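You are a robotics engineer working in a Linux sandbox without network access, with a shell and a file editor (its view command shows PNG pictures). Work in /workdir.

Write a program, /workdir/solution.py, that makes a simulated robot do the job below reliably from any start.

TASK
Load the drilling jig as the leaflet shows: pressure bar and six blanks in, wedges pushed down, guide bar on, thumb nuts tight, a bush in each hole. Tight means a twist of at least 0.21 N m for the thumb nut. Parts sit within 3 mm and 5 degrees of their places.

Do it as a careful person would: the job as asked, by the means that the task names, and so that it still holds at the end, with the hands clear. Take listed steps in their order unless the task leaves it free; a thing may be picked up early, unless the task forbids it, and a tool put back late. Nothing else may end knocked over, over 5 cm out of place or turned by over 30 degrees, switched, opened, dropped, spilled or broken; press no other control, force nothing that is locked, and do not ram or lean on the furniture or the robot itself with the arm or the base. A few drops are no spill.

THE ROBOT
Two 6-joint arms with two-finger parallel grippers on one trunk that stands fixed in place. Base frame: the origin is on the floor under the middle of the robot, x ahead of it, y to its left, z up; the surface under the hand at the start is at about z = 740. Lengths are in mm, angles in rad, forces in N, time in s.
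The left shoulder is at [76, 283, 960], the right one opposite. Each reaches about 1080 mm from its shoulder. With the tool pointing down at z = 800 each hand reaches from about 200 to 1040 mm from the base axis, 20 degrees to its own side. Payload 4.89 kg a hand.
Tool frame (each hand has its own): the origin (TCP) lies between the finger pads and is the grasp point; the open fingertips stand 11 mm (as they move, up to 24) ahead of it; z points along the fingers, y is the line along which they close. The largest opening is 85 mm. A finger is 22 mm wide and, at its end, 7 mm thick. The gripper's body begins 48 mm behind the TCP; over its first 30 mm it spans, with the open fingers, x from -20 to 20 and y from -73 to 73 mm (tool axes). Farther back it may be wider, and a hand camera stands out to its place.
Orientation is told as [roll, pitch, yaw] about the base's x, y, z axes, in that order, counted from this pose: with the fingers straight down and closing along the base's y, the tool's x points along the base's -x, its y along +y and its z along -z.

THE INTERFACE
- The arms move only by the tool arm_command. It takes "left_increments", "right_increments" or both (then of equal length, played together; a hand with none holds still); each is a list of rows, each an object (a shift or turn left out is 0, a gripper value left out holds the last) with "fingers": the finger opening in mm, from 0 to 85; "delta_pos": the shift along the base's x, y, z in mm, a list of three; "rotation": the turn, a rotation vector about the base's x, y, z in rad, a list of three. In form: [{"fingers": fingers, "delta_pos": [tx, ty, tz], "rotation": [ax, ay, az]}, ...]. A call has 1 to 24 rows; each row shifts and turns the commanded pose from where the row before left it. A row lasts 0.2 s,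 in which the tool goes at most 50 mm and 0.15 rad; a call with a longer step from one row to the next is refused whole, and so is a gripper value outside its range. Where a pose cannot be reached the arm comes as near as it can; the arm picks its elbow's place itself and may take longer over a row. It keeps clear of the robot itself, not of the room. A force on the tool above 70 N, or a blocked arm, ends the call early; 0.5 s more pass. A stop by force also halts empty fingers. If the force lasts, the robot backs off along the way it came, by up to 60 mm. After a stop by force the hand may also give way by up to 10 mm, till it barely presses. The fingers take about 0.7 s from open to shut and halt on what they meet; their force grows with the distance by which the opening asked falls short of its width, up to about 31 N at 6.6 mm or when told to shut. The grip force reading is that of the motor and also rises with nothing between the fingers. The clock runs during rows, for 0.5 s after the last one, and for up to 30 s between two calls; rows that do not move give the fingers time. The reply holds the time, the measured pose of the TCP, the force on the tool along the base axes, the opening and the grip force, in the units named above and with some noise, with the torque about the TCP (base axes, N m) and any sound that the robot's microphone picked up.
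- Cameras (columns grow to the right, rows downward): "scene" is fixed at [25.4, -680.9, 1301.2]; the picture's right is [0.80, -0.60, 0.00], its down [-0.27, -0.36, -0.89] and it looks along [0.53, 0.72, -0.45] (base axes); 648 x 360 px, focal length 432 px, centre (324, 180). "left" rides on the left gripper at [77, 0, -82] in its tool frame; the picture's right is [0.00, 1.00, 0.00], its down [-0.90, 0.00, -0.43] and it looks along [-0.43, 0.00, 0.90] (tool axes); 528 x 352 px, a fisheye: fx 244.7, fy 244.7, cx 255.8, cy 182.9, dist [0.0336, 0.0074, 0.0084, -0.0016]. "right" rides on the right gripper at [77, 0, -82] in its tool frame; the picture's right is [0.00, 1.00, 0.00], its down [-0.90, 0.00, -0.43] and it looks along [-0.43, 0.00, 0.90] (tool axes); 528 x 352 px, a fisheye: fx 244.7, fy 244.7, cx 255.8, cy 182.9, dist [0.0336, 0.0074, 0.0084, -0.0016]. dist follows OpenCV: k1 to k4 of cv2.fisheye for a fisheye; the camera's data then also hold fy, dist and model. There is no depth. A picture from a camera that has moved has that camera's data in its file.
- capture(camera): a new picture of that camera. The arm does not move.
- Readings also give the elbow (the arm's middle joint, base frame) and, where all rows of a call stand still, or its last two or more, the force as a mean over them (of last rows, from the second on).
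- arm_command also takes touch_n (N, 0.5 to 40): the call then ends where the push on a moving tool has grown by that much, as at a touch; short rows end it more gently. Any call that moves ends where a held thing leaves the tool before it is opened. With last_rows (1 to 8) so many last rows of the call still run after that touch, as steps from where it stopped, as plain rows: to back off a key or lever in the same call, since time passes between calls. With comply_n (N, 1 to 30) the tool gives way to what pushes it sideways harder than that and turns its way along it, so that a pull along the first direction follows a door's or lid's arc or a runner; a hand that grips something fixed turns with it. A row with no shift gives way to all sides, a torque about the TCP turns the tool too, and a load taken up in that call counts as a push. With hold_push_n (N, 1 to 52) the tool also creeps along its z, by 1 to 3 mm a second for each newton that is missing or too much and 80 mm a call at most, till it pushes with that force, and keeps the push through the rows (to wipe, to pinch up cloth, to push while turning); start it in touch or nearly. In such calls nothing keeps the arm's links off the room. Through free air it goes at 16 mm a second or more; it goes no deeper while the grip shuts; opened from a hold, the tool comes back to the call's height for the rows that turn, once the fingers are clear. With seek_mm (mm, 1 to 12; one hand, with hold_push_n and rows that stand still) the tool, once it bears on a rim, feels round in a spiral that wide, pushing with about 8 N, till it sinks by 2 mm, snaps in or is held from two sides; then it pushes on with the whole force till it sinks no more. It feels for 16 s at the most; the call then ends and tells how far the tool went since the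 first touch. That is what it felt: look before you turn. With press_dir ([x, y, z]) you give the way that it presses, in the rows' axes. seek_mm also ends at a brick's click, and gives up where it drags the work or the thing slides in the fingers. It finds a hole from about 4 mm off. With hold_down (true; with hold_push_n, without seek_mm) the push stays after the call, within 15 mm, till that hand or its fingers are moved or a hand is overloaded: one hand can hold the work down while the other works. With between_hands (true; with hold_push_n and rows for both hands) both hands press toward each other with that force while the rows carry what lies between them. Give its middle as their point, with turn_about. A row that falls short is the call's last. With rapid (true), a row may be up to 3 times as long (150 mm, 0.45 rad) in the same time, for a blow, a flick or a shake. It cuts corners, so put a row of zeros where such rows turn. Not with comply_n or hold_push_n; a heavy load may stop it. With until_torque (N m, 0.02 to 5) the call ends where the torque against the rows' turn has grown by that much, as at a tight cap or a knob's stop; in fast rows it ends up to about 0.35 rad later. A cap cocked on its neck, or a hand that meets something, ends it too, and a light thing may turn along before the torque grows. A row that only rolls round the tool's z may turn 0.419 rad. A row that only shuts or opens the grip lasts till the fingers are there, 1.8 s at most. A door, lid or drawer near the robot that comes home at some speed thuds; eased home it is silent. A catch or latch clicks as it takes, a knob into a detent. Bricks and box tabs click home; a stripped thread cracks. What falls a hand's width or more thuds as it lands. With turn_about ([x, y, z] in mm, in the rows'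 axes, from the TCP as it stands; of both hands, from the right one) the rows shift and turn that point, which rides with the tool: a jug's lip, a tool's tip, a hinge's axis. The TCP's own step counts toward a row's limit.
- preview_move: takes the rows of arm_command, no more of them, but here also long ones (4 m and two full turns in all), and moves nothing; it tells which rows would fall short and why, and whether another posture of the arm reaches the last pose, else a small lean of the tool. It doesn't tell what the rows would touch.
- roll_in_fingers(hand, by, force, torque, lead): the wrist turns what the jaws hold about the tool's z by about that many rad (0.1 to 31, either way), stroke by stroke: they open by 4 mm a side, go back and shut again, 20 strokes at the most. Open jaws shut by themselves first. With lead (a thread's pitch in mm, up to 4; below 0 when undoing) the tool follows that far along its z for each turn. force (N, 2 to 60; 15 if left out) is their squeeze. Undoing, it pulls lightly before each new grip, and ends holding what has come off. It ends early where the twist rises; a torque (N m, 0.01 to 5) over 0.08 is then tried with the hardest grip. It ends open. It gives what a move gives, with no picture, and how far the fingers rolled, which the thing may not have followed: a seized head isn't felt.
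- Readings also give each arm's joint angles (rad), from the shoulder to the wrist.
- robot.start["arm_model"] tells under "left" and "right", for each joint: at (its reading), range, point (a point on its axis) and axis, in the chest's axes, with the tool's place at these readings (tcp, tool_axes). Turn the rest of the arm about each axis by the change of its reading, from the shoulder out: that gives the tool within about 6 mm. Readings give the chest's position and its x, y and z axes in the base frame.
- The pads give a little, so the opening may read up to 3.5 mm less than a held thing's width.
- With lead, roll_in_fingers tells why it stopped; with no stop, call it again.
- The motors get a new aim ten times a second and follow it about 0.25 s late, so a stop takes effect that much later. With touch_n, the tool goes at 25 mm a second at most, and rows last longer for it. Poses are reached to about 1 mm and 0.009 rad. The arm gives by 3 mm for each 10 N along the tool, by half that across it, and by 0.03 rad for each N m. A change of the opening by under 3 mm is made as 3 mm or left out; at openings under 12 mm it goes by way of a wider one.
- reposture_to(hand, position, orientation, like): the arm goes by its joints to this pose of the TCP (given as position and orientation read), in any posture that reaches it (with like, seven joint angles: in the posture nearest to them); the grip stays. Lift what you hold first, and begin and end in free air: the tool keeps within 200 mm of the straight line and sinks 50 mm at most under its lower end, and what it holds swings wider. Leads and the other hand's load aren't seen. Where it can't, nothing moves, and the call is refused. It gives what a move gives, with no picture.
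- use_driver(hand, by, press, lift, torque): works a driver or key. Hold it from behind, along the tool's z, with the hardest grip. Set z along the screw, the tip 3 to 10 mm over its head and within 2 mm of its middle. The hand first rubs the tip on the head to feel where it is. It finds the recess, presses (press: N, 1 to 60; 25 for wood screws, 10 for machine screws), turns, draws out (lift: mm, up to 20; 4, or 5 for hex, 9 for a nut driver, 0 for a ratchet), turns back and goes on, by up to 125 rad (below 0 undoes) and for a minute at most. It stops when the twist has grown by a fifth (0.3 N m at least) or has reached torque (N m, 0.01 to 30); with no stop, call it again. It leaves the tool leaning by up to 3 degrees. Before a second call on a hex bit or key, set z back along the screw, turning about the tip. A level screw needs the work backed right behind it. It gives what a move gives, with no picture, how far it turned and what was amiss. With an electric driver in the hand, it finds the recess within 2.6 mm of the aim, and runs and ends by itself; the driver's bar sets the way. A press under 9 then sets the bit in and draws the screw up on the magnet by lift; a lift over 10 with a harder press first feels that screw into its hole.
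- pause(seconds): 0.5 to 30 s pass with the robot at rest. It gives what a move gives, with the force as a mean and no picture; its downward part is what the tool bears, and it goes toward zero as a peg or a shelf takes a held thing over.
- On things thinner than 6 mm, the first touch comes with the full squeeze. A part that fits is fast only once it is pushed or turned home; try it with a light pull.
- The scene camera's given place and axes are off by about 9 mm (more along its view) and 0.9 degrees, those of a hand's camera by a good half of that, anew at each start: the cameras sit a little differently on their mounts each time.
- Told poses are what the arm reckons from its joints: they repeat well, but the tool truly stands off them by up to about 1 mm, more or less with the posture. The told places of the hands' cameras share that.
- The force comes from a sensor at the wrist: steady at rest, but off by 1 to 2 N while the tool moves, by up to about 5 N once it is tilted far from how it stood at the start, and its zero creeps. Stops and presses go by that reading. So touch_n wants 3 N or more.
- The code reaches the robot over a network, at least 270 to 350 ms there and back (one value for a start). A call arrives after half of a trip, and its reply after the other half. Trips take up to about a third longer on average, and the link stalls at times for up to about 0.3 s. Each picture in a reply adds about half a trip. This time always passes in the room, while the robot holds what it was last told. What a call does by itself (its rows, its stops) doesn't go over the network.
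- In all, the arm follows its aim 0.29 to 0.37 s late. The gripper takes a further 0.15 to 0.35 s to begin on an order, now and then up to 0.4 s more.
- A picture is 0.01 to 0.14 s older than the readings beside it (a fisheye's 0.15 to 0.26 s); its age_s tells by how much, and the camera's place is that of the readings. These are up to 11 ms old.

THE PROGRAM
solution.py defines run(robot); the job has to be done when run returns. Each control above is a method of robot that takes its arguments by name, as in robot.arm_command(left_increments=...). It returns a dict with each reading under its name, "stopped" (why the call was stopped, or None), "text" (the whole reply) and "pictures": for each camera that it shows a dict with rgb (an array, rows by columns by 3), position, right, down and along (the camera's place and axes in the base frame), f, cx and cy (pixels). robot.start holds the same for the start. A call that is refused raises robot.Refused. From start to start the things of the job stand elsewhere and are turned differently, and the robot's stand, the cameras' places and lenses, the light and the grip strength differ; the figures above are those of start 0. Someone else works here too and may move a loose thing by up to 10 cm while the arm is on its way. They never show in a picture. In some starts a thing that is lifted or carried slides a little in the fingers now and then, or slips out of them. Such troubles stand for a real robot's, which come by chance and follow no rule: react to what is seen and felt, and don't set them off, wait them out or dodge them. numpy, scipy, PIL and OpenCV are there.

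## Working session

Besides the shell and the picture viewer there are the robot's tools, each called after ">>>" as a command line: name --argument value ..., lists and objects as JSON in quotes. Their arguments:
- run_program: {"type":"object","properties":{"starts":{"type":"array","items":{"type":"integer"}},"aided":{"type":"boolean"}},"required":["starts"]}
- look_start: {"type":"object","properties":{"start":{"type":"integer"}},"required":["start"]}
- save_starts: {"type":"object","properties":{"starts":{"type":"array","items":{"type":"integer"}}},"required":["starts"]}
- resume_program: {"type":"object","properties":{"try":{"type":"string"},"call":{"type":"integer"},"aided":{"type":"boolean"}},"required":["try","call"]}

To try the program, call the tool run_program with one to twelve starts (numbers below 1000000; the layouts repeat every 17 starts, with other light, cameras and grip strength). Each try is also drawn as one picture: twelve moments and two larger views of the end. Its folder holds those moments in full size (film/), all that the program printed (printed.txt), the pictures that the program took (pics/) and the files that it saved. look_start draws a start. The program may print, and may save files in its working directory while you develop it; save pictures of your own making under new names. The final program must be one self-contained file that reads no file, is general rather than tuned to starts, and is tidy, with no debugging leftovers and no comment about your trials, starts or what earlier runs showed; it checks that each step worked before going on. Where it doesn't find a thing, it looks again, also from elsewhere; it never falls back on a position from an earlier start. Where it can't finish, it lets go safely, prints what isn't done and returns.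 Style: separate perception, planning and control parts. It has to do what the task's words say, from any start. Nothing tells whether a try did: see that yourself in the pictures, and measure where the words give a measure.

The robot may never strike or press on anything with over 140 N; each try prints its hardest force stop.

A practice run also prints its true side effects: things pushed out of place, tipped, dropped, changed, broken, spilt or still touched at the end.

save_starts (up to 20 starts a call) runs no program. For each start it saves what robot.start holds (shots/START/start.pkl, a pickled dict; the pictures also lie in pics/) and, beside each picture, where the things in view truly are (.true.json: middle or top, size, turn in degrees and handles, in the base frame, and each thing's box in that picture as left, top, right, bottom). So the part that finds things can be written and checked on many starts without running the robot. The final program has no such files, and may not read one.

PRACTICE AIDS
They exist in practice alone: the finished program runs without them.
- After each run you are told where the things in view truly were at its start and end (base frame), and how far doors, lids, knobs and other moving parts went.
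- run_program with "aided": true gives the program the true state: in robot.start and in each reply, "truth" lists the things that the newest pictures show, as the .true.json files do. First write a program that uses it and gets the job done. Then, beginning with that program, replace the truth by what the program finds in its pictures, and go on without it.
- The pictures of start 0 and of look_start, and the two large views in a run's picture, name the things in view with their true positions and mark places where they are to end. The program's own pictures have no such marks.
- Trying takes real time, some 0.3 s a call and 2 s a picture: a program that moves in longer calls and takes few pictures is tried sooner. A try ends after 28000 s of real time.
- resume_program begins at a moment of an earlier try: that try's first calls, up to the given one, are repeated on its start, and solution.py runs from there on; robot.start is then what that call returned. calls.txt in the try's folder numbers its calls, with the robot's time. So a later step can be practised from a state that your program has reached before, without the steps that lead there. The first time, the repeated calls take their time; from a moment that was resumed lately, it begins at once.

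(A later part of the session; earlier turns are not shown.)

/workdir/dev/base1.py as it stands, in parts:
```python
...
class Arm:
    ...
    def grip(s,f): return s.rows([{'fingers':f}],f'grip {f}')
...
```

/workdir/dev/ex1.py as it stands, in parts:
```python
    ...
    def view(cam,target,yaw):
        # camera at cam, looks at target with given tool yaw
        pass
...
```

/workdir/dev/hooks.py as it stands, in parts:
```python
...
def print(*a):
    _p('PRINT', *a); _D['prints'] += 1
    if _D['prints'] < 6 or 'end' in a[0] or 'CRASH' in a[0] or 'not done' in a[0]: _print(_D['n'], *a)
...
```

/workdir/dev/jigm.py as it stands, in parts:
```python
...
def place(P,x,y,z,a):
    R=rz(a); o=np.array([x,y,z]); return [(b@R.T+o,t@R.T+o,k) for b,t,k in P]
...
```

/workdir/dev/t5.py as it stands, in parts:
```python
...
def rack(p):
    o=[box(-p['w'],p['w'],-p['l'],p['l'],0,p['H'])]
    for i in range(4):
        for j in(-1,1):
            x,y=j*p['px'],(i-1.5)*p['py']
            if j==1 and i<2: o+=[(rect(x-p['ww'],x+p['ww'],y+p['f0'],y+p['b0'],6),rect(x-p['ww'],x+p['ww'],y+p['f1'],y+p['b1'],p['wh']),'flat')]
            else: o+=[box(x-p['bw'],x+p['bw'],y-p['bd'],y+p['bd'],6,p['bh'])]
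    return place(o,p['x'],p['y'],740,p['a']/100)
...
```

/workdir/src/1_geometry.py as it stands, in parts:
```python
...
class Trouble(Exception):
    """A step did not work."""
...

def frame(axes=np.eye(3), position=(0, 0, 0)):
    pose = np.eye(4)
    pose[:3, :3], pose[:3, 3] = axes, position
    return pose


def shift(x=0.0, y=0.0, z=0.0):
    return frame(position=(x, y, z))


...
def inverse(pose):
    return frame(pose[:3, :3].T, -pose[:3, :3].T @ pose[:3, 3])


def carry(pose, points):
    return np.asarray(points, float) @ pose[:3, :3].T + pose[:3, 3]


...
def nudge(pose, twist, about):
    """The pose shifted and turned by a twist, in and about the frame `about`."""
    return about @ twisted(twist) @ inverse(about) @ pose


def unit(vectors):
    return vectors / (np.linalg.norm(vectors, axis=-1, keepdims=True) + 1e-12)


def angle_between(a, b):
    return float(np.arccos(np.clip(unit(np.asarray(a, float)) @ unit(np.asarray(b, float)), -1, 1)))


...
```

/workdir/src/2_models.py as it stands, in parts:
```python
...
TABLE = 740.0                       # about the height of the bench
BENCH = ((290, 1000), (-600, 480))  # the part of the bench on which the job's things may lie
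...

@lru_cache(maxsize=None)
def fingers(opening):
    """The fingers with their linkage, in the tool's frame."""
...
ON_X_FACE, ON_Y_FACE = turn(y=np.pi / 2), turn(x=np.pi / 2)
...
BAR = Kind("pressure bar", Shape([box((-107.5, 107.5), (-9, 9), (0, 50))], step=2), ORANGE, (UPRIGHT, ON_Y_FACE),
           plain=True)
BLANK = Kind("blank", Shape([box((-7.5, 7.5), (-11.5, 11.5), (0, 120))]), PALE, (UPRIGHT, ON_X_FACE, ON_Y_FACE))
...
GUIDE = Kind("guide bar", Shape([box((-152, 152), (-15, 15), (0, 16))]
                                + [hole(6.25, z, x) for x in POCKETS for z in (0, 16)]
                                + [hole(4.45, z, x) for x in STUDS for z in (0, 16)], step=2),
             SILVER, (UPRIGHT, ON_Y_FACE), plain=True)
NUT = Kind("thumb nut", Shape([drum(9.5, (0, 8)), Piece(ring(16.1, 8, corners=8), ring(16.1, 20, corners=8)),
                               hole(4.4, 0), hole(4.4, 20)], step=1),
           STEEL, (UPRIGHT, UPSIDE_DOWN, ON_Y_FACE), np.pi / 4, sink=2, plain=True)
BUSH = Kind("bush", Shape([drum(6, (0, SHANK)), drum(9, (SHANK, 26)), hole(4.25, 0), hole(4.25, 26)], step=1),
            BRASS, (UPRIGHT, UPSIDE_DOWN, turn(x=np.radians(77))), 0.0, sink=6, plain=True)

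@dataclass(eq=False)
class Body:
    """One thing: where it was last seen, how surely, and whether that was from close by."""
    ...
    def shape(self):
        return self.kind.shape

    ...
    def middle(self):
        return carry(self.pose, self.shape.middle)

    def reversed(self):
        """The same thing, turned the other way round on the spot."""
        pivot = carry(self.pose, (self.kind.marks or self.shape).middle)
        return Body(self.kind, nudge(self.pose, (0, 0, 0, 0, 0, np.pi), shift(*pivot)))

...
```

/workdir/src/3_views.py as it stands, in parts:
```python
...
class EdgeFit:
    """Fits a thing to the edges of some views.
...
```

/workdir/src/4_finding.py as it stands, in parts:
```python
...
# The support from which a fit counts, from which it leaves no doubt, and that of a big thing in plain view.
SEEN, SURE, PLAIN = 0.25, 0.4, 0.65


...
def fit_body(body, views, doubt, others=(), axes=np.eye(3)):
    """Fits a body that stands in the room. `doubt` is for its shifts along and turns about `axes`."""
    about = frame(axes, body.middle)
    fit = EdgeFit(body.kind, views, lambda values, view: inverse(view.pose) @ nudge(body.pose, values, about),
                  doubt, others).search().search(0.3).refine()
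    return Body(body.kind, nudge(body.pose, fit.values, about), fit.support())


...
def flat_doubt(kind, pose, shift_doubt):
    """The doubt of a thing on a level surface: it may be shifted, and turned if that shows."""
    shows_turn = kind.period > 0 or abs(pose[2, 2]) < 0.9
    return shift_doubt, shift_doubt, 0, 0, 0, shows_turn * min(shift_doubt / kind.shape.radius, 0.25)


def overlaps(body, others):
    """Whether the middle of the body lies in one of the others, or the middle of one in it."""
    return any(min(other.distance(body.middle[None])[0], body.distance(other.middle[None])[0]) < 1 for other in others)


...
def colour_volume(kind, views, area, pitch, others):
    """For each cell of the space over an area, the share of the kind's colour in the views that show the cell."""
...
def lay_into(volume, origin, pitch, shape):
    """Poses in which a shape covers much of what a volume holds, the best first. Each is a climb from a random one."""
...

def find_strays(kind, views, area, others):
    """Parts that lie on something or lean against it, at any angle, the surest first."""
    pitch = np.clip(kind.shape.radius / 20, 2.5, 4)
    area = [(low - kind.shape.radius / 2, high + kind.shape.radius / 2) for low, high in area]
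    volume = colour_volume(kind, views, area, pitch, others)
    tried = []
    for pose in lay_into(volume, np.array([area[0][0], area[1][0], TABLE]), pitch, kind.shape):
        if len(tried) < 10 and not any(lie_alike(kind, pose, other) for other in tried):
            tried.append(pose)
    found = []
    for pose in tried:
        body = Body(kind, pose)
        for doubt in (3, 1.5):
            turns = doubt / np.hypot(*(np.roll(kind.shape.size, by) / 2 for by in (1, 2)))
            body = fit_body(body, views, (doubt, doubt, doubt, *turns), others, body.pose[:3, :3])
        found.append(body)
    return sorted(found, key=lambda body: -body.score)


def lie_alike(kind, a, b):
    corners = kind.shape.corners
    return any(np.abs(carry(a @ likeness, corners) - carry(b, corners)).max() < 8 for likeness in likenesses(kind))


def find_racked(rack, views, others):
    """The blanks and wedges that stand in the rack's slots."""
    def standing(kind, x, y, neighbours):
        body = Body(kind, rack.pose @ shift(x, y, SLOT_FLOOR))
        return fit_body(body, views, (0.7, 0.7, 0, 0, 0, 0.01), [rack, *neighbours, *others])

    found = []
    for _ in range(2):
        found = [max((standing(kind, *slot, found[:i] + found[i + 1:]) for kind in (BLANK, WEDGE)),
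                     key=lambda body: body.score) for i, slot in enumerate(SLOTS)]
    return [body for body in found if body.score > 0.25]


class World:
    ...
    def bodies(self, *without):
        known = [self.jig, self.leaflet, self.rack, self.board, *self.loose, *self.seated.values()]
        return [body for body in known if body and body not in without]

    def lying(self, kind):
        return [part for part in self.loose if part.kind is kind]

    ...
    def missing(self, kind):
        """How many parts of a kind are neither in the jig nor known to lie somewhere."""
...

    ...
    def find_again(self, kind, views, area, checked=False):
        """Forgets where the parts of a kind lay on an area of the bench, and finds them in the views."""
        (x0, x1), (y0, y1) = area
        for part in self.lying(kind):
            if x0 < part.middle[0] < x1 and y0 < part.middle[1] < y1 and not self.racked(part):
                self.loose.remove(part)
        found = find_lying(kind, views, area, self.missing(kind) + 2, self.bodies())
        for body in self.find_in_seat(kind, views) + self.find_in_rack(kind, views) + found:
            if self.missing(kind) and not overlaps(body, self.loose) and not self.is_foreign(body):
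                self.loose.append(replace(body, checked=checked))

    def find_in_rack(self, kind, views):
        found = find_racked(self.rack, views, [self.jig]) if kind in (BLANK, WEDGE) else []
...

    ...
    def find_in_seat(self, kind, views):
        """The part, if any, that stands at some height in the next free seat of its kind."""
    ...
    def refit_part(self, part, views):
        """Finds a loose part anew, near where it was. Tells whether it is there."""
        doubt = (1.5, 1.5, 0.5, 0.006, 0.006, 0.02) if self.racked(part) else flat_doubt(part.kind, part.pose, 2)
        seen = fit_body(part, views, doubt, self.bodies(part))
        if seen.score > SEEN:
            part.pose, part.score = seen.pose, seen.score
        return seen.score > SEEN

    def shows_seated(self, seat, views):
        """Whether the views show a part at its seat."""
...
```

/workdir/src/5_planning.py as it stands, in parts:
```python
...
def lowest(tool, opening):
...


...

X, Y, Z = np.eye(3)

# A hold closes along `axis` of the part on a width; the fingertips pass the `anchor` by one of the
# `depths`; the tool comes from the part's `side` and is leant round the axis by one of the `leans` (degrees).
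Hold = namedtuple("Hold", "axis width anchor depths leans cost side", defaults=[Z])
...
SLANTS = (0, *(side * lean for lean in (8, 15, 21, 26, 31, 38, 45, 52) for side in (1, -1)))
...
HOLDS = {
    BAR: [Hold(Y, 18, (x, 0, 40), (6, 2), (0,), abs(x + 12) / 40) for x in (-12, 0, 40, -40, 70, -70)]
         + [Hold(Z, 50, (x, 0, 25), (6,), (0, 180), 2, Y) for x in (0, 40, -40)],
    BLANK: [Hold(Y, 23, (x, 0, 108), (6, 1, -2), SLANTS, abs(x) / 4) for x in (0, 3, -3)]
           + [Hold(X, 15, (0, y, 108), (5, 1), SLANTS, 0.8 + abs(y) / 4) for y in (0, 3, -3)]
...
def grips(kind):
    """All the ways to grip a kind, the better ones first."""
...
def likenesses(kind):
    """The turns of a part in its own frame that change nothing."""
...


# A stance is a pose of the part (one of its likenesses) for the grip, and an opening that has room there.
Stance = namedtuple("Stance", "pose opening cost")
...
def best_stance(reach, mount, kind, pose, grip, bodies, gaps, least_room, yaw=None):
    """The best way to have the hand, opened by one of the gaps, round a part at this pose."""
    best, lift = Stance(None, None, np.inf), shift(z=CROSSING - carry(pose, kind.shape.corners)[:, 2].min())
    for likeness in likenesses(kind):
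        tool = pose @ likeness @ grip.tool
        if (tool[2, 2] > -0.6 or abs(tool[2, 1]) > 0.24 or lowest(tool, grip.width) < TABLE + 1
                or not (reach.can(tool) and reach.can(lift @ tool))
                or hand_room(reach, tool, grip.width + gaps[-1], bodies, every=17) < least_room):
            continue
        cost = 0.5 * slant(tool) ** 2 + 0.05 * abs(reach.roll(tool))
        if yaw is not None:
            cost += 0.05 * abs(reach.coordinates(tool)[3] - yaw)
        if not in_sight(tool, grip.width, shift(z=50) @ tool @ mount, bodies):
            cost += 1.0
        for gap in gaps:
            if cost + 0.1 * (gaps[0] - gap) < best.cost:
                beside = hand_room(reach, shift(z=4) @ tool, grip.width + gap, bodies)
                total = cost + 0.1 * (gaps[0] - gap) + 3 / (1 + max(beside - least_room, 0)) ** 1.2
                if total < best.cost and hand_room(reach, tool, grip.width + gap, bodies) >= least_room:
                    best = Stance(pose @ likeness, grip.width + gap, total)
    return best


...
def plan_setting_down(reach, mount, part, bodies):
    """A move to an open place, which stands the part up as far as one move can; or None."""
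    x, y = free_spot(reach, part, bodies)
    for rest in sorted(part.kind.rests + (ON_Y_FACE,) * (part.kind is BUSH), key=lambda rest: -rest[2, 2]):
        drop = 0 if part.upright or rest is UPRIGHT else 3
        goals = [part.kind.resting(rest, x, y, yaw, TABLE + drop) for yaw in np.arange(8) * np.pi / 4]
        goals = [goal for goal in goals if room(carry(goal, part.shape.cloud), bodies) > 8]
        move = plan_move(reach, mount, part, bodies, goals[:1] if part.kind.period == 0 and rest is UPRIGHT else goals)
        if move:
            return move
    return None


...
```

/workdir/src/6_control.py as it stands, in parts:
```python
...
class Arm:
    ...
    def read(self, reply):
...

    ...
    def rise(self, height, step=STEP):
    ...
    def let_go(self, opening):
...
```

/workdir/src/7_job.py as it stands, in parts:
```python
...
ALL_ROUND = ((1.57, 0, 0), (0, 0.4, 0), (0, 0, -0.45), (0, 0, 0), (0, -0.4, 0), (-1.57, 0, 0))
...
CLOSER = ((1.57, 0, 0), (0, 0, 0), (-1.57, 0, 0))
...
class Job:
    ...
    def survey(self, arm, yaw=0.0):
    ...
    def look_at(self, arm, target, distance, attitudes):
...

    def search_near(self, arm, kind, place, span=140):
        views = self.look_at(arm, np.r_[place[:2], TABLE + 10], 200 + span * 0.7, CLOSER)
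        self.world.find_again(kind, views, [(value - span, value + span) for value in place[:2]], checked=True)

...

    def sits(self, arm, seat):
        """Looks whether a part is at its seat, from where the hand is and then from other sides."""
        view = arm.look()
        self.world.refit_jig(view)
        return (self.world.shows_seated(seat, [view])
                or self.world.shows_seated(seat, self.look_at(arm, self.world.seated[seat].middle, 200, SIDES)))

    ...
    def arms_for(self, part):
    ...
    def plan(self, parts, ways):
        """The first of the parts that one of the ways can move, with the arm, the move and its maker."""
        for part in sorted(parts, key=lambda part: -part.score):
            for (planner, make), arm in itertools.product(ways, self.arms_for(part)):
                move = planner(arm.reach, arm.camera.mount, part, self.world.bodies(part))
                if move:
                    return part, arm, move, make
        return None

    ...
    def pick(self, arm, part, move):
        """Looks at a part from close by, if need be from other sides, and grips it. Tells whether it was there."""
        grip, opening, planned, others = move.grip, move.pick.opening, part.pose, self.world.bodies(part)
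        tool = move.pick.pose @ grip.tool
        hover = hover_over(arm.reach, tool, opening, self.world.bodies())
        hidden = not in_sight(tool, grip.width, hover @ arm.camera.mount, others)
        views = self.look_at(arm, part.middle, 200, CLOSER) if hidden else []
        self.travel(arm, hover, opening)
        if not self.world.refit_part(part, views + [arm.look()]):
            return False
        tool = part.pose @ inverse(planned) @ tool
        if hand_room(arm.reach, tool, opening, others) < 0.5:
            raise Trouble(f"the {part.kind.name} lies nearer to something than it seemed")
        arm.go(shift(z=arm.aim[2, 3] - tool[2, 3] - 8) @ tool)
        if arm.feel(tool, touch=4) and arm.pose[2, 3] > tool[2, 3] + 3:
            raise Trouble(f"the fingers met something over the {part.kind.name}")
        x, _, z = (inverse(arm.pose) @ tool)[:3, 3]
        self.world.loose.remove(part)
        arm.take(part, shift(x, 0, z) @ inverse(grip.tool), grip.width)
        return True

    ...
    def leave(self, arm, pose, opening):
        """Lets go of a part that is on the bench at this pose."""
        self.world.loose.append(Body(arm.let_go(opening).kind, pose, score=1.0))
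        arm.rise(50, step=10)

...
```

```bash
cd /workdir && cat > dev/edit.py <<'EOF'
def sub(f,a,b,n=1):
    s=open('/workdir/src/'+f).read(); assert s.count(a)==n,(f,a,s.count(a)); open('/workdir/src/'+f,'w').write(s.replace(a,b))
def between(f,start,end,new):
    s=open('/workdir/src/'+f).read(); i=s.index(start); j=s.index(end,i); open('/workdir/src/'+f,'w').write(s[:i]+new+s[j:])
EOF
python3 - <<'EOF'
exec(open('/workdir/dev/edit.py').read())
# likenesses belong with the things
s=open('src/5_planning.py').read(); i=s.index('@lru_cache(maxsize=None)\ndef likenesses'); j=s.index('# A stance is a pose'); block=s[i:j]
open('src/5_planning.py','w').write(s[:i]+s[j:])
sub('2_models.py','@dataclass(eq=False)\nclass Body:',block+'@dataclass(eq=False)\nclass Body:')
between('4_finding.py','def find_strays(','def find_racked(','''def lie_alike(a, b):
    corners = a.shape.corners
    return any(np.abs(carry(a.pose @ turned, corners) - carry(b.pose, corners)).max() < 8
               for turned in likenesses(a.kind))


def fit_freely(body, views, others):
    """Fits a part that may lie at any angle. It is taken to lie level if that looks about as likely."""
    arms = np.hypot(np.roll(body.shape.size, 1), np.roll(body.shape.size, 2)) / 2
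    for doubt in (3, 1.5):
        body = fit_body(body, views, (doubt, doubt, doubt, *doubt / arms), others, body.pose[:3, :3])
    ups = [body.pose[:3, :3] @ (rest @ turned)[2, :3] for rest in body.kind.rests for turned in likenesses(body.kind)]
    up = max(ups, key=lambda up: up[2])
    level = body.turned(unit(np.cross(up, Z)) * angle_between(up, Z))
    level = fit_body(level, views, np.add(flat_doubt(body.kind, level.pose, 1.5), (0, 0, 1.5, 0, 0, 0)), others)
    return level if level.score > body.score - 0.04 else body


def find_strays(kind, views, area, others):
    """Parts that lie on something or lean against it, the surest first."""
    pitch = np.clip(kind.shape.radius / 20, 2.5, 4)
    area = [(low - kind.shape.radius / 2, high + kind.shape.radius / 2) for low, high in area]
    volume = colour_volume(kind, views, area, pitch, others)
    starts = []
    for pose in lay_into(volume, np.array([area[0][0], area[1][0], TABLE]), pitch, kind.shape):
        body = Body(kind, pose)
        alongside = [other for other in starts if overlaps(body, [other])]
        if len(starts) < 24 and len(alongside) < 8 and not any(lie_alike(body, other) for other in alongside):
            starts.append(body)
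    found = sorted((fit_freely(body, views, others) for body in starts), key=lambda body: -body.score)
    if found and kind in (BAR, GUIDE):  # its colour tells little of how a bar is rolled
        found += [fit_freely(found[0].turned(found[0].pose[:3, 0] * roll), views, others)
                  for roll in np.arange(1, 6) * np.pi / 6]
    return sorted(found, key=lambda body: -body.score)


def has_slid(body, views, others):
    """Whether the views bear a bar out better somewhere else along its own length."""
    def support(offset):
        pose = body.pose @ shift(x=offset)
        return EdgeFit(body.kind, views, lambda _, view: inverse(view.pose) @ pose, (1,), others).support()

    return max(support(side * offset) for offset in range(10, 111, 2) for side in (1, -1)) > support(0) + 0.02


''')
sub('2_models.py','''    def reversed(self):''','''    def turned(self, rotation):
        return Body(self.kind, nudge(self.pose, (0, 0, 0, *rotation), shift(*self.middle)))

    def reversed(self):''')
sub('5_planning.py','X, Y, Z = np.eye(3)\n\n','')
sub('1_geometry.py','def frame(axes','X, Y, Z = np.eye(3)\n\n\ndef frame(axes')
sub('4_finding.py','''        """Forgets where the parts of a kind lay on an area of the bench, and finds them in the views."""''',
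'''        """Forgets where the parts of a kind lay in an area, and finds them; in close views also off the bench."""''')
sub('4_finding.py','''        for body in self.find_in_seat(kind, views) + self.find_in_rack(kind, views) + found:
''','''        if checked and kind.plain:
            found += [replace(body, score=0.85 * body.score) for body in find_strays(kind, views, area, self.bodies())
                      if body.score > STRAY]
        found.sort(key=lambda body: -body.score)
        for body in self.find_in_seat(kind, views) + self.find_in_rack(kind, views) + found:
''')
sub('4_finding.py','SEEN, SURE, PLAIN = 0.25, 0.4, 0.65','SEEN, SURE, PLAIN = 0.25, 0.4, 0.65\nSTRAY = 0.55')
sub('4_finding.py','''        seen = fit_body(part, views, doubt, self.bodies(part))
        if seen.score > SEEN:
            part.pose, part.score = seen.pose, seen.score
        return seen.score > SEEN
''','''        seen = fit_body(part, views, doubt, self.bodies(part))
        if seen.score < SEEN or (part.kind in (BAR, GUIDE) and has_slid(seen, views, self.bodies(part))):
            return False
        part.pose, part.score = seen.pose, seen.score
        return True
''')
# the job
between('7_job.py','    def search_near(','    def sits(','''    def search_near(self, arm, kind, place, span=140, attitudes=CLOSER):
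        views = self.look_at(arm, np.r_[place[:2], TABLE + 10], 200 + span * 0.7, attitudes)
        self.world.find_again(kind, views, [(value - span, value + span) for value in place[:2]], checked=True)

    def search_everywhere(self, kind):
        """Looks for what is missing of a kind: on the jig, all over the bench, on the board and on the rack."""
        world = self.world
        self.search_near(self.right, kind, world.jig.middle, 170, ALL_ROUND)
        for yaw in (0.0, 1.4, -1.4):
            if world.missing(kind):
                world.find_again(kind, [view for arm in self.arms for view in self.survey(arm, yaw)], BENCH)
        for fixture in (world.board, world.rack):
            if world.missing(kind):
                self.search_near(self.arms_for(fixture)[0], kind, fixture.middle, 110, ALL_ROUND)
        if not world.lying(kind):
            raise Trouble(f"no {kind.name} is to be found")

''')
sub('7_job.py','''        """The first of the parts that one of the ways can move, with the arm, the move and its maker."""
        for part in sorted(parts, key=lambda part: -part.score):''','''        """A part that one of the ways can move, with the arm, the move and its maker; those on the bench last."""
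        for part in sorted(parts, key=lambda part: (part.middle[2] < TABLE + 20, -part.score)):''')
sub('7_job.py','''            raise Trouble(f"the fingers met something over the {part.kind.name}")
''','''            arm.rise(hover[2, 3] - arm.aim[2, 3], step=12)
            return False
''')
sub('7_job.py','''        self.world.loose.append(Body(arm.let_go(opening).kind, pose, score=1.0))
''','''        kind = arm.let_go(opening).kind
        self.world.loose.append(Body(kind, pose, score=1.0, checked=kind is BAR))
''')
# planning
between('5_planning.py','    BAR: [Hold(Y, 18','    BLANK: [Hold','''    BAR: [Hold(Y, 18, (x, 0, 40), (6, 2, -3), (0,), abs(x + 12) / 40) for x in (-12, 0, 40, -40, 70, -70)]
         + [Hold(Z, 50, (x, 0, 25), (6, 0, -4), (0,), 2 + abs(x) / 40, Y) for x in (0, 20, -20, 40, -40)]
         + [Hold(Y, 18, (0, 0, 33), (2,), SLANTS[1:], 2), Hold(Z, 50, (0, 0, 25), (-1,), SLANTS[1:], 2, Y)],
''')
sub('5_planning.py','''        if (tool[2, 2] > -0.6 or abs(tool[2, 1]) > 0.24 or lowest(tool, grip.width) < TABLE + 1''',
'''        if (tool[2, 2] > -0.6 or (kind in (NUT, BUSH) and abs(tool[2, 1]) > 0.24)
                or lowest(tool, grip.width) < TABLE + 1''')
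sub('5_planning.py','''    for rest in sorted(part.kind.rests + (ON_Y_FACE,) * (part.kind is BUSH), key=lambda rest: -rest[2, 2]):''',
'''    halfway = {BAR: (ON_X_FACE,), BUSH: (ON_Y_FACE,)}.get(part.kind, ())
    for rest in sorted(halfway + part.kind.rests, key=lambda rest: -rest[2, 2]):''')
EOF
python3 - <<'EOF'
exec(open('/workdir/dev/lib.py').read())
print(ON_X_FACE[2,2],ON_Y_FACE[2,2],[r[2,2] for r in BUSH.rests]); print(len(grips(BAR)))
EOF
cat dev/stress_real.py; cat dev/corr.py
```

```text
6.123233995736766e-17 6.123233995736766e-17 [np.float64(1.0), np.float64(-1.0), np.float64(0.22495105434386492)]
65
"""stress_real.py FIRST LAST: real layouts, a little jittered, with the guide bar and a bush always moved."""
import sys
args=list(map(int,sys.argv[1:])); sys.argv=['x']
exec(open('/workdir/dev/stress.py').read().split("if __name__")[0])
def layout(seed):
    r=np.random.default_rng(seed); B=bodies_of(seed%17); w=World()
    w.jig,w.leaflet,w.board,w.rack=(next(b for b in B if b.kind is k) for k in (JIG,LEAFLET,BOARD,RACK))
    w.loose=[b for b in B if b.kind in (BAR,BLANK,WEDGE,GUIDE,NUT,BUSH)]
    for b in w.loose: b.checked=True
    for k in (BAR,BLANK,WEDGE,GUIDE,NUT,BUSH):
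        extra=-w.missing(k)
        for b in sorted(w.lying(k),key=lambda b:b.score)[:max(extra,0)]: w.loose.remove(b)
    if w.missing(BUSH): w.loose.append(Body(BUSH,BUSH.resting(UPRIGHT,400,-450),.6,True))
    return w
class Dry2(Dry):
    def __init__(s,w,seed):
        super().__init__(w); s.r=np.random.default_rng(seed); s.count={}; s.when={GUIDE:0,BUSH:s.r.integers(6),NUT:s.r.integers(2) if s.r.random()<.3 else -1,BAR:0 if s.r.random()<.3 else -1}
    def pick(s,arm,part,move):
        n=s.count[part.kind]=s.count.get(part.kind,-1)+1; s.last=part
        if s.when.get(part.kind)==n:
            for _ in range(300):
                a,d=s.r.uniform(0,6.28),s.r.uniform(30,100); rest=part.kind.rests[2] if part.kind is BUSH and s.r.random()<.5 else UPRIGHT
                b=Body(part.kind,part.kind.resting(rest,*(part.middle[:2]+d*np.array([np.cos(a),np.sin(a)])),np.radians(yaw_of(part.pose)) if part.kind in (GUIDE,BAR) else a*7))
                if gap(b,s.world.bodies(part))>4 and b.middle[0]>330: part.pose=b.pose; s.notes.append('moved '+part.kind.name[:4]); return None
        s.moved=True
        return super().pick(arm,part,move)
    def fill(s,seat):
        if seat.kind not in (BLANK,WEDGE): return super().fill(seat)
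        p=s.world.lying(seat.kind)[0]; s.world.loose.remove(p); p.pose=seat.pose(s.world.jig); s.world.seated[seat]=p
if __name__=='__main__':
  for seed in (range(*args) if len(args)==2 else args):
    j=Dry2(layout(seed),seed); t=time.time(); res='ok'
    for name,step in j.steps()[1:-1]:
        try: step()
        except Trouble as e:
            kind=next((k for k in KINDS.values() if k.name in name),None)
            res=f'FAIL {name}: {e} '+' '.join(f'{b.middle[:2].round()} up{b.pose[2,2]:.1f} gap{gap(b,j.world.bodies(b)):.0f}' for b in j.world.lying(kind)); break
    print(seed,res,j.notes,f'{time.time()-t:.0f}s',flush=True)
"""Lying bushes between the loaded jig and the leaflet."""
exec(open('/workdir/dev/lib.py').read())
ST=pickle.load(open('/workdir/runs/048_start57/start.pkl','rb')); MOUNT=next(iter(run_log('048_start57').values()))['mount']
R=[Reach(np.add(ST['arm_model'][n]['point'][0],ST['chest position'])) for n in('right','left')]
def gap(b,others):
    P=carry(b.pose,b.shape.cloud)
    return min(min(o.distance(P).min(),b.distance(carry(o.pose,o.shape.cloud[::3])).min()) for o in others)
def case(seed):
    if seed<0:
        p,B=pickle.load(open('/workdir/dev/case206.pkl','rb')); B=[Body(KINDS[k],q) for k,q in B]; return Body(BUSH,p),B,B[0]
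    r=np.random.default_rng(seed); B=[b for b in bodies_of(seed%17) if b.kind in (JIG,LEAFLET,BOARD,RACK)]; jig=next(b for b in B if b.kind is JIG)
    B+=[Body(s.kind,s.pose(jig)) for s in SEATS[:-3]]
    while True:
        p=carry(jig.pose,(r.uniform(-170,170),r.uniform(45,170),0)); b=Body(BUSH,BUSH.resting(BUSH.rests[2],p[0],p[1],r.uniform(0,6.28)))
        leaf=next(o for o in B if o.kind is LEAFLET)
        if gap(b,B)>0 and carry(inverse(leaf.pose),b.middle)[0]<0: return b,B,jig
def can_grip(b,B,G=None): return any(best_stance(re,MOUNT,BUSH,b.pose,g,B,(7,),1.5).pose is not None for re in R for g in G or grips(BUSH))
```

```bash
cd /workdir && ls && ls src dev && wc -l src/*.py && cat dev/build.sh
```

```text
__pycache__
dev
final_v1.py
pics
runs
shots
solution.py
src
src.bak_0540
src.bak_0930
src.bak_1135
src.bak_1420
src.bak_v1
start0
v
dev:
along.py
base0.py
base1.py
build.sh
cal
case206.pkl
case206.py
corr.py
cover.py
cover2.py
dbg55.py
dbg_grip.py
dbg_shove.py
dbg_shove2.py
edit.py
ends.py
ex1.py
ex10.py
ex11.py
ex12.py
ex13.py
ex2.py
ex20.py
ex3.py
ex30.py
ex31.py
ex33.py
ex4.py
ex41.py
ex42.py
ex43.py
ex5.py
ex50.py
ex55.py
ex6.py
ex61.py
ex7.py
ex70.py
ex8.py
ex9.py
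ex_askew.py
ex_drop.py
ex_last.py
ex_tail.py
g.sh
hooks.py
jigm.py
lib.py
meas.py
mem.py
mont.py
p0.pkl
p1.pkl
p2.pkl
p3.pkl
resume.py
startids.py
stats.py
stray.py
stress.py
stress_real.py
t1.py
t10.py
t11.py
t12.py
t2.py
t3.py
t4.py
t5.py
t6.py
t7.py
t8.py
t9.py

src:
1_geometry.py
2_models.py
3_views.py
4_finding.py
5_planning.py
6_control.py
7_job.py
  200 src/1_geometry.py
  198 src/2_models.py
  264 src/3_views.py
  360 src/4_finding.py
  292 src/5_planning.py
  155 src/6_control.py
  446 src/7_job.py
 1915 total
#!/bin/bash
# build.sh final | dev [extra.py]
cd /workdir
cat src/[0-9]_*.py > solution.py
if [ "$1" = dev ]; then cat dev/hooks.py ${2:-} >> solution.py; fi
python3 -m py_compile solution.py && wc -l solution.py
```

```bash
cd /workdir && cat src/1_geometry.py src/2_*.py
```

```text
"""Load the drilling jig: pressure bar, blanks, wedges, guide bar, thumb nuts and bushes.

Sections: geometry, the things of the job, perception, planning, control, the job.
Lengths are in mm, angles in rad, forces in N; a pose is a 4 x 4 matrix in the base frame.
"""
import itertools
from collections import namedtuple
from dataclasses import dataclass, replace
from functools import cached_property, lru_cache, partial

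import cv2
import numpy as np
from scipy.ndimage import map_coordinates
from scipy.spatial.transform import Rotation


class Trouble(Exception):
    """A step did not work."""


# ======================================================================================
# Geometry
# ======================================================================================

X, Y, Z = np.eye(3)


def frame(axes=np.eye(3), position=(0, 0, 0)):
    pose = np.eye(4)
    pose[:3, :3], pose[:3, 3] = axes, position
    return pose


def shift(x=0.0, y=0.0, z=0.0):
    return frame(position=(x, y, z))


def turn(x=0.0, y=0.0, z=0.0):
    """The pose of a rotation vector."""
    return twisted((0, 0, 0, x, y, z))


def inverse(pose):
    return frame(pose[:3, :3].T, -pose[:3, :3].T @ pose[:3, 3])


def carry(pose, points):
    return np.asarray(points, float) @ pose[:3, :3].T + pose[:3, 3]


def rotation_vector(axes):
    return Rotation.from_matrix(axes).as_rotvec()


def twisted(twist):
    """The pose of a shift (twist[:3]) and a rotation vector (twist[3:])."""
    return frame(cv2.Rodrigues(np.array(twist[3:], float))[0], twist[:3])


def nudge(pose, twist, about):
    """The pose shifted and turned by a twist, in and about the frame `about`."""
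    return about @ twisted(twist) @ inverse(about) @ pose


def unit(vectors):
    return vectors / (np.linalg.norm(vectors, axis=-1, keepdims=True) + 1e-12)


def angle_between(a, b):
    return float(np.arccos(np.clip(unit(np.asarray(a, float)) @ unit(np.asarray(b, float)), -1, 1)))


def wrap(angle):
    return (angle + np.pi) % (2 * np.pi) - np.pi


# A convex piece spans two rings of corners. Its style tells which edges show: all of them
# ("flat"), the rims and the outline ("round"), or only the upper rim ("hole").
Piece = namedtuple("Piece", "low high style", defaults=["flat"])


def rectangle(xs, ys, z):
    (x0, x1), (y0, y1) = sorted(xs), sorted(ys)
    return np.array([[x0, y0, z], [x1, y0, z], [x1, y1, z], [x0, y1, z]], float)


def ring(radius, z, x=0.0, y=0.0, corners=24):
    angles = (np.arange(corners) + 0.5) * 2 * np.pi / corners
    return np.c_[x + radius * np.cos(angles), y + radius * np.sin(angles), np.full(corners, z)]


def box(xs, ys, zs):
    return Piece(rectangle(xs, ys, zs[0]), rectangle(xs, ys, zs[1]))


def drum(radius, zs, x=0.0, y=0.0):
    return Piece(ring(radius, zs[0], x, y), ring(radius, zs[1], x, y), "round")


def hole(radius, z, x=0.0, y=0.0):
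    """The rim of a hole in a level face; a face at z <= 0 looks down."""
    lift = 0.01 if z > 0 else -0.01
    return Piece(ring(radius, z - lift, x, y), ring(radius, z + lift, x, y), "hole")


def _spread(start, end, step):
    """Fractions that put points about `step` apart between two points."""
    count = max(1, int(round(np.linalg.norm(end - start) / step)))
    return (np.arange(count)[:, None] + 0.5) / count


def _plane(corners, inside):
    middle = corners.mean(0)
    normal = unit(np.cross(corners - middle, np.roll(corners, -1, 0) - middle).sum(0))
    normal *= np.sign(normal @ (middle - inside))
    return np.r_[normal, normal @ middle]


class Shape:
    """A solid of convex pieces, with points spread along its edges and over its faces."""

    def __init__(self, pieces, step=1.5):
        self.pieces, self.step = pieces, step
        self.solids = [piece for piece in pieces if piece.style != "hole"]
        self.corners = np.vstack([np.vstack(piece[:2]) for piece in pieces])
        self.middle = (self.corners.min(0) + self.corners.max(0)) / 2
        self.size = np.ptp(self.corners, axis=0)
        self.radius = np.linalg.norm(self.corners - self.middle, axis=1).max()
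        self.faces = [self._faces(piece) for piece in self.solids]
        self.planes = np.vstack(self.faces)
        self.first_plane = np.cumsum([0] + [len(faces) for faces in self.faces[:-1]])

    @staticmethod
    def _faces(piece):
        """The planes of a piece: its two caps, then its sides."""
        low, high = piece[:2]
        sides = np.stack([low, np.roll(low, -1, 0), np.roll(high, -1, 0), high], 1)
        inside = (low.mean(0) + high.mean(0)) / 2
        return np.array([_plane(corners, inside) for corners in [low, high, *sides]])

    @cached_property
    def edges(self):
        """Edge points: place, direction, the two faces that meet there, and whether it is smooth."""
        rows = []
        for piece in self.pieces:
            (low, high, style), faces = piece, self._faces(piece)
            for i in range(len(low)):
                side, before = faces[2 + i], faces[2 + (i - 1) % len(low)]
                j = (i + 1) % len(low)
                lines = [(high[i], high[j], faces[1], faces[1] if style == "hole" else side, False)]
                if style != "hole":
                    lines += [(low[i], low[j], faces[0], side, False),
                              (low[i], high[i], side, before, style == "round")]
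                for start, end, *meeting in lines:
                    rows += [(start + t * (end - start), unit(end - start), *meeting)
                             for t in _spread(start, end, self.step)]
        return [np.array(column) for column in zip(*rows)]

    @cached_property
    def skin(self):
        """Points on the faces, with their outward normals."""
        points, normals = [], []
        for (low, high, _), faces in zip(self.solids, self.faces):
            for i in range(len(low)):
                j = (i + 1) % len(low)
                patches = [(low[i], low[j], low.mean(0), low.mean(0), faces[0]),
                           (high[i], high[j], high.mean(0), high.mean(0), faces[1]),
                           (low[i], low[j], high[i], high[j], faces[2 + i])]
                for a, b, c, d, plane in patches:
                    for t in _spread((a + b) / 2, (c + d) / 2, 2 * self.step):
                        start, end = a + t * (c - a), b + t * (d - b)
                        points.append(start + _spread(start, end, 2 * self.step) * (end - start))
                        normals.append(np.tile(plane[:3], (len(points[-1]), 1)))
        return np.vstack(points), np.vstack(normals)

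    @cached_property
    def cloud(self):
        """Points all over it."""
        return np.vstack([self.corners, self.edges[0][~self.edges[4]], self.skin[0]])

    def hides(self, points, eye):
        """Which points the solid hides from the eye (both in its own frame)."""
        hidden = np.zeros(len(points), bool)
        sight = points - eye
        along = np.clip(sight @ (self.middle - eye) / (sight ** 2).sum(1), 0, 1)
        near = np.linalg.norm(eye + along[:, None] * sight - self.middle, axis=1) < self.radius
        if near.any():
            normals, offsets = self.planes[:, :3], self.planes[:, 3] - 0.15
            at_eye, at_point = normals @ eye - offsets, points[near] @ normals.T - offsets
            crossing = at_eye / (at_eye - at_point + 1e-12)
            enter = np.where(at_eye > 0, np.where(at_point > 0, 2, crossing), 0)
            leave = np.where((at_point > 0) & (at_eye <= 0), crossing, 1)
            hidden[near] = (np.maximum.reduceat(enter, self.first_plane, 1)
                            < np.minimum.reduceat(leave, self.first_plane, 1)).any(1)
        return hidden

    def distance(self, points):
        """How far points (in the solid's frame) lie outside it, at the least."""
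        heights = points @ self.planes[:, :3].T - self.planes[:, 3]
        return np.maximum.reduceat(heights, self.first_plane, 1).min(1)


# ======================================================================================
# The things of the job
# ======================================================================================

TABLE = 740.0                       # about the height of the bench
BENCH = ((290, 1000), (-600, 480))  # the part of the bench on which the job's things may lie

# The jig's frame lies on the bench midway between the studs: x along the row of pockets,
# y toward the back wall. A part's frame lies in the middle of its foot as it sits in the jig.
FLOOR, STOP_TOP, POST_TOP, STUD_TOP = 20.0, 49.5, 140.4, 165.0
POCKETS = (-85, -51, -17, 17, 51, 85)
STUDS = (-135.1, 135.1)
NOTCHES = (-51, 51)
GUIDE_TOP = POST_TOP + 16
SHANK = 15.5
SLOTS, SLOT_FLOOR = list(itertools.product((-28, 28), (-72, -24, 24, 72))), 6.0
BOARD_HOLES = list(itertools.product((-50, 0, 50), (-25, 25)))


def _jig():
    pieces = [box((-157.5, 157.5), (-68.1, 39.7), (0, FLOOR)), box((-112, 112), (11.5, 31.5), (FLOOR, 80))]
    for side, stud, notch in zip((-1, 1), STUDS, NOTCHES):
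        pieces += [box((121.3 * side, 148.6 * side), (-16, 15.6), (FLOOR, POST_TOP)),
                   drum(4, (POST_TOP, STUD_TOP), stud),
                   box((108.5 * side, 119.4 * side), (-41, -9), (FLOOR, STOP_TOP)),
                   box((notch - 23.8, notch - 13.2), (-60.7, -34.2), (FLOOR, 69.5)),
                   box((notch + 13.2, notch + 23.8), (-60.7, -34.2), (FLOOR, 69.5)),
                   Piece(rectangle((notch - 13.2, notch + 13.2), (-60.7, -36), FLOOR),
                         rectangle((notch - 13.2, notch + 13.2), (-60.7, -41.2), 69.5))]
    for x in range(-102, 103, 34):
        pieces += [box((x - 8.9, x + 8.9), (-8.8, 11.5), (FLOOR, 48)),
                   Piece(rectangle((x - 8.9, x + 8.9), (-8.8, 11.5), 48),
                         rectangle((x - 6.9, x + 6.9), (-8.8, 11.5), 50))]
    return Shape(pieces, step=3)


def fingertip(opening):
    """How far the fingertips stand ahead of the TCP."""
    return np.sqrt(57.5 ** 2 - (opening / 2 - 5.7) ** 2) - 33


@lru_cache(maxsize=None)
def fingers(opening):
    """The fingers with their linkage, in the tool's frame."""
    inner, tip, knuckle = opening / 2, fingertip(opening), 64.5 + 0.11 * opening
    pieces = [box((-20, 20), (-38, 38), (-70, -49))]
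    for side in (-1, 1):
        def section(x, near, far, z):
            return rectangle((-x, x), (side * near, side * far), z)
        pieces += [Piece(section(11, inner, inner + 7.5, tip - 38), section(11, inner, inner + 7.5, tip)),
                   Piece(section(11, inner, inner + 15, tip - 38), section(11, inner, inner + 14.5, tip - 8)),
                   Piece(section(14, inner, inner + 32, tip - 56), section(14, inner, inner + 32, tip - 37)),
                   Piece(section(20, 2, knuckle, -68), section(20, inner, inner + 32, tip - 46)),
                   Piece(section(20, 2, knuckle, -80), section(20, 2, knuckle, -68))]
    return Shape(pieces, step=3.5)


PALM = Shape([box((-17, 17), (-64, 64), (-100, -80)), box((-22, 22), (-42, 42), (-105, -70)),
              box((38, 100), (-18, 18), (-130, -75)), box((-56, -30), (-20, 20), (-120, -75)),
              drum(39, (-200, -100)), drum(48, (-310, -195))], step=6)
WRIST = Shape([box((40, 160), (-190, 190), (-55, 55))], step=10)

# A colour is a range of redness, blueness and brightness, each against the bench (View.tints).
GREEN = ((-1, -0.24), (-0.1, 0.25), (-3, 0.3))
ORANGE = ((0.2, 2), (-1, -0.05), (-3, 1))
SILVER = ((-0.3, -0.07), (0.06, 0.5), (-0.3, 2))
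STEEL = ((-0.3, -0.06), (0.06, 0.5), (-3, 0.1))
BRASS = ((-0.25, 0.6), (-3, -0.18), (-2, 1))
PALE = ((-0.25, 0.1), (-0.25, 0.15), (0.12, 2))
BROWN = ((0.05, 0.6), (-0.3, 0.15), (-3, -0.2))
DARK = ((-0.12, 0.25), (-0.2, 0.15), (-3, -0.35))

UPRIGHT, UPSIDE_DOWN = np.eye(4), turn(x=np.pi)
ON_X_FACE, ON_Y_FACE = turn(y=np.pi / 2), turn(x=np.pi / 2)


@dataclass(frozen=True, eq=False)
class Kind:
    """A sort of thing.

    `rests` are the ways in which it can lie, and turned by `period` it looks the same. It is found
    by the colour and outline of its `marks`, or else of its whole shape, `sink` under their top.
    A `plain` one has that colour on all sides.
    """
    name: str
    shape: Shape
    colour: tuple
    rests: tuple = (UPRIGHT,)
    period: float = np.pi
    marks: Shape = None
    sink: float = 0.0
    plain: bool = False

    def resting(self, rest, x=0.0, y=0.0, yaw=0.0, height=TABLE):
        """Its pose with the middle over (x, y), lying on a level surface."""
        middle, lowest = carry(rest, self.shape.middle), carry(rest, self.shape.corners)[:, 2].min()
        return shift(x, y, height) @ turn(z=yaw) @ shift(-middle[0], -middle[1], -lowest) @ rest


JIG = Kind("jig", _jig(), GREEN, marks=Shape([box((-157.5, 157.5), (-68.1, 39.7), (0, FLOOR))]))
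LEAFLET = Kind("leaflet", Shape([Piece(rectangle((0, 280), (-213.5, 213.5), 0),
                                       rectangle((139, 141), (-213.5, 213.5), 277))], step=5),
               SILVER, marks=Shape([box((0, 24), (-213.5, 213.5), (0, 1))]))
RACK = Kind("rack", Shape([box((-52, 52), (-98, 98), (0, 31))], step=3), PALE,
            marks=Shape([box((x - 7.5, x + 7.5), (y - 11.5, y + 11.5), (0, 120 + SLOT_FLOOR)) for x, y in SLOTS]))
BOARD = Kind("bush board", Shape([box((-68, 68), (-42, 42), (0, 18))]
                                 + [hole(6.9, 18, *place) for place in BOARD_HOLES], step=2),
             DARK, marks=Shape([drum(6.9, (0, 18), *place) for place in BOARD_HOLES]))
BAR = Kind("pressure bar", Shape([box((-107.5, 107.5), (-9, 9), (0, 50))], step=2), ORANGE, (UPRIGHT, ON_Y_FACE),
           plain=True)
BLANK = Kind("blank", Shape([box((-7.5, 7.5), (-11.5, 11.5), (0, 120))]), PALE, (UPRIGHT, ON_X_FACE, ON_Y_FACE))
WEDGE = Kind("wedge", Shape([Piece(rectangle((-12.5, 12.5), (-3.85, 3.85), 0), rectangle((-12.5, 12.5), (-8, 8), 80))]),
             BROWN, (ON_X_FACE, turn(x=np.pi / 2 - 0.052)))
GUIDE = Kind("guide bar", Shape([box((-152, 152), (-15, 15), (0, 16))]
                                + [hole(6.25, z, x) for x in POCKETS for z in (0, 16)]
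                                + [hole(4.45, z, x) for x in STUDS for z in (0, 16)], step=2),
             SILVER, (UPRIGHT, ON_Y_FACE), plain=True)
NUT = Kind("thumb nut", Shape([drum(9.5, (0, 8)), Piece(ring(16.1, 8, corners=8), ring(16.1, 20, corners=8)),
                               hole(4.4, 0), hole(4.4, 20)], step=1),
           STEEL, (UPRIGHT, UPSIDE_DOWN, ON_Y_FACE), np.pi / 4, sink=2, plain=True)
BUSH = Kind("bush", Shape([drum(6, (0, SHANK)), drum(9, (SHANK, 26)), hole(4.25, 0), hole(4.25, 26)], step=1),
            BRASS, (UPRIGHT, UPSIDE_DOWN, turn(x=np.radians(77))), 0.0, sink=6, plain=True)


@lru_cache(maxsize=None)
def likenesses(kind):
    """The turns of a part in its own frame that change nothing."""
    spins = [turn(z=angle) for angle in np.arange(0, 2 * np.pi - 1e-6, kind.period or np.pi / 18)]
    if kind in (BAR, BLANK, GUIDE):
        spins += [nudge(spin, (0, 0, 0, np.pi, 0, 0), shift(*kind.shape.middle)) for spin in spins]
    return spins


@dataclass(eq=False)
class Body:
    """One thing: where it was last seen, how surely, and whether that was from close by."""
    kind: Kind
    pose: np.ndarray
    score: float = 0.0
    checked: bool = False

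    @property
    def upright(self):
        return self.pose[2, 2] > 0.95

    @property
    def shape(self):
        return self.kind.shape

    @property
    def middle(self):
        return carry(self.pose, self.shape.middle)

    def turned(self, rotation):
        return Body(self.kind, nudge(self.pose, (0, 0, 0, *rotation), shift(*self.middle)))

    def reversed(self):
        """The same thing, turned the other way round on the spot."""
        pivot = carry(self.pose, (self.kind.marks or self.shape).middle)
        return Body(self.kind, nudge(self.pose, (0, 0, 0, 0, 0, np.pi), shift(*pivot)))

    def distance(self, points):
        return self.shape.distance(carry(inverse(self.pose), points))

    def hides(self, points, eye):
        back = inverse(self.pose)
        return self.shape.hides(carry(back, points), carry(back, eye))


@dataclass(frozen=True, eq=False)
class Seat:
    """Where a part goes, in the jig's frame.

    It is sighted at `entry` above that, can meet something from `mouth` on, is lowered till it bears
    `touch`, and counts as put in once it is `slack` above its place or less.
    """
    kind: Kind
    x: float
    y: float
    z: float
    entry: float
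    mouth: float
    touch: float = 5.0
    slack: float = 3.0

    def pose(self, jig):
        return jig.pose @ shift(self.x, self.y, self.z)


BAR_SEAT = Seat(BAR, 0, -23.5, FLOOR, 62, 50, slack=6)
BLANK_SEATS = [Seat(BLANK, x, -1.2, FLOOR, 72, 60, touch=8, slack=6) for x in POCKETS[::-1]]
WEDGE_SEATS = [Seat(WEDGE, x, -35.3, FLOOR + 6, 72, 44, slack=25) for x in NOTCHES[::-1]]
GUIDE_SEAT = Seat(GUIDE, 0, 0, POST_TOP, 37, STUD_TOP - POST_TOP, touch=8, slack=21)
NUT_SEATS = [Seat(NUT, x, 0, GUIDE_TOP, 22, STUD_TOP - GUIDE_TOP, slack=10) for x in STUDS]
BUSH_SEATS = [Seat(BUSH, x, 0, GUIDE_TOP - SHANK, 28, SHANK, slack=6.5) for x in POCKETS]
SEATS = [BAR_SEAT, *BLANK_SEATS, *WEDGE_SEATS, GUIDE_SEAT, *NUT_SEATS, *BUSH_SEATS]
```

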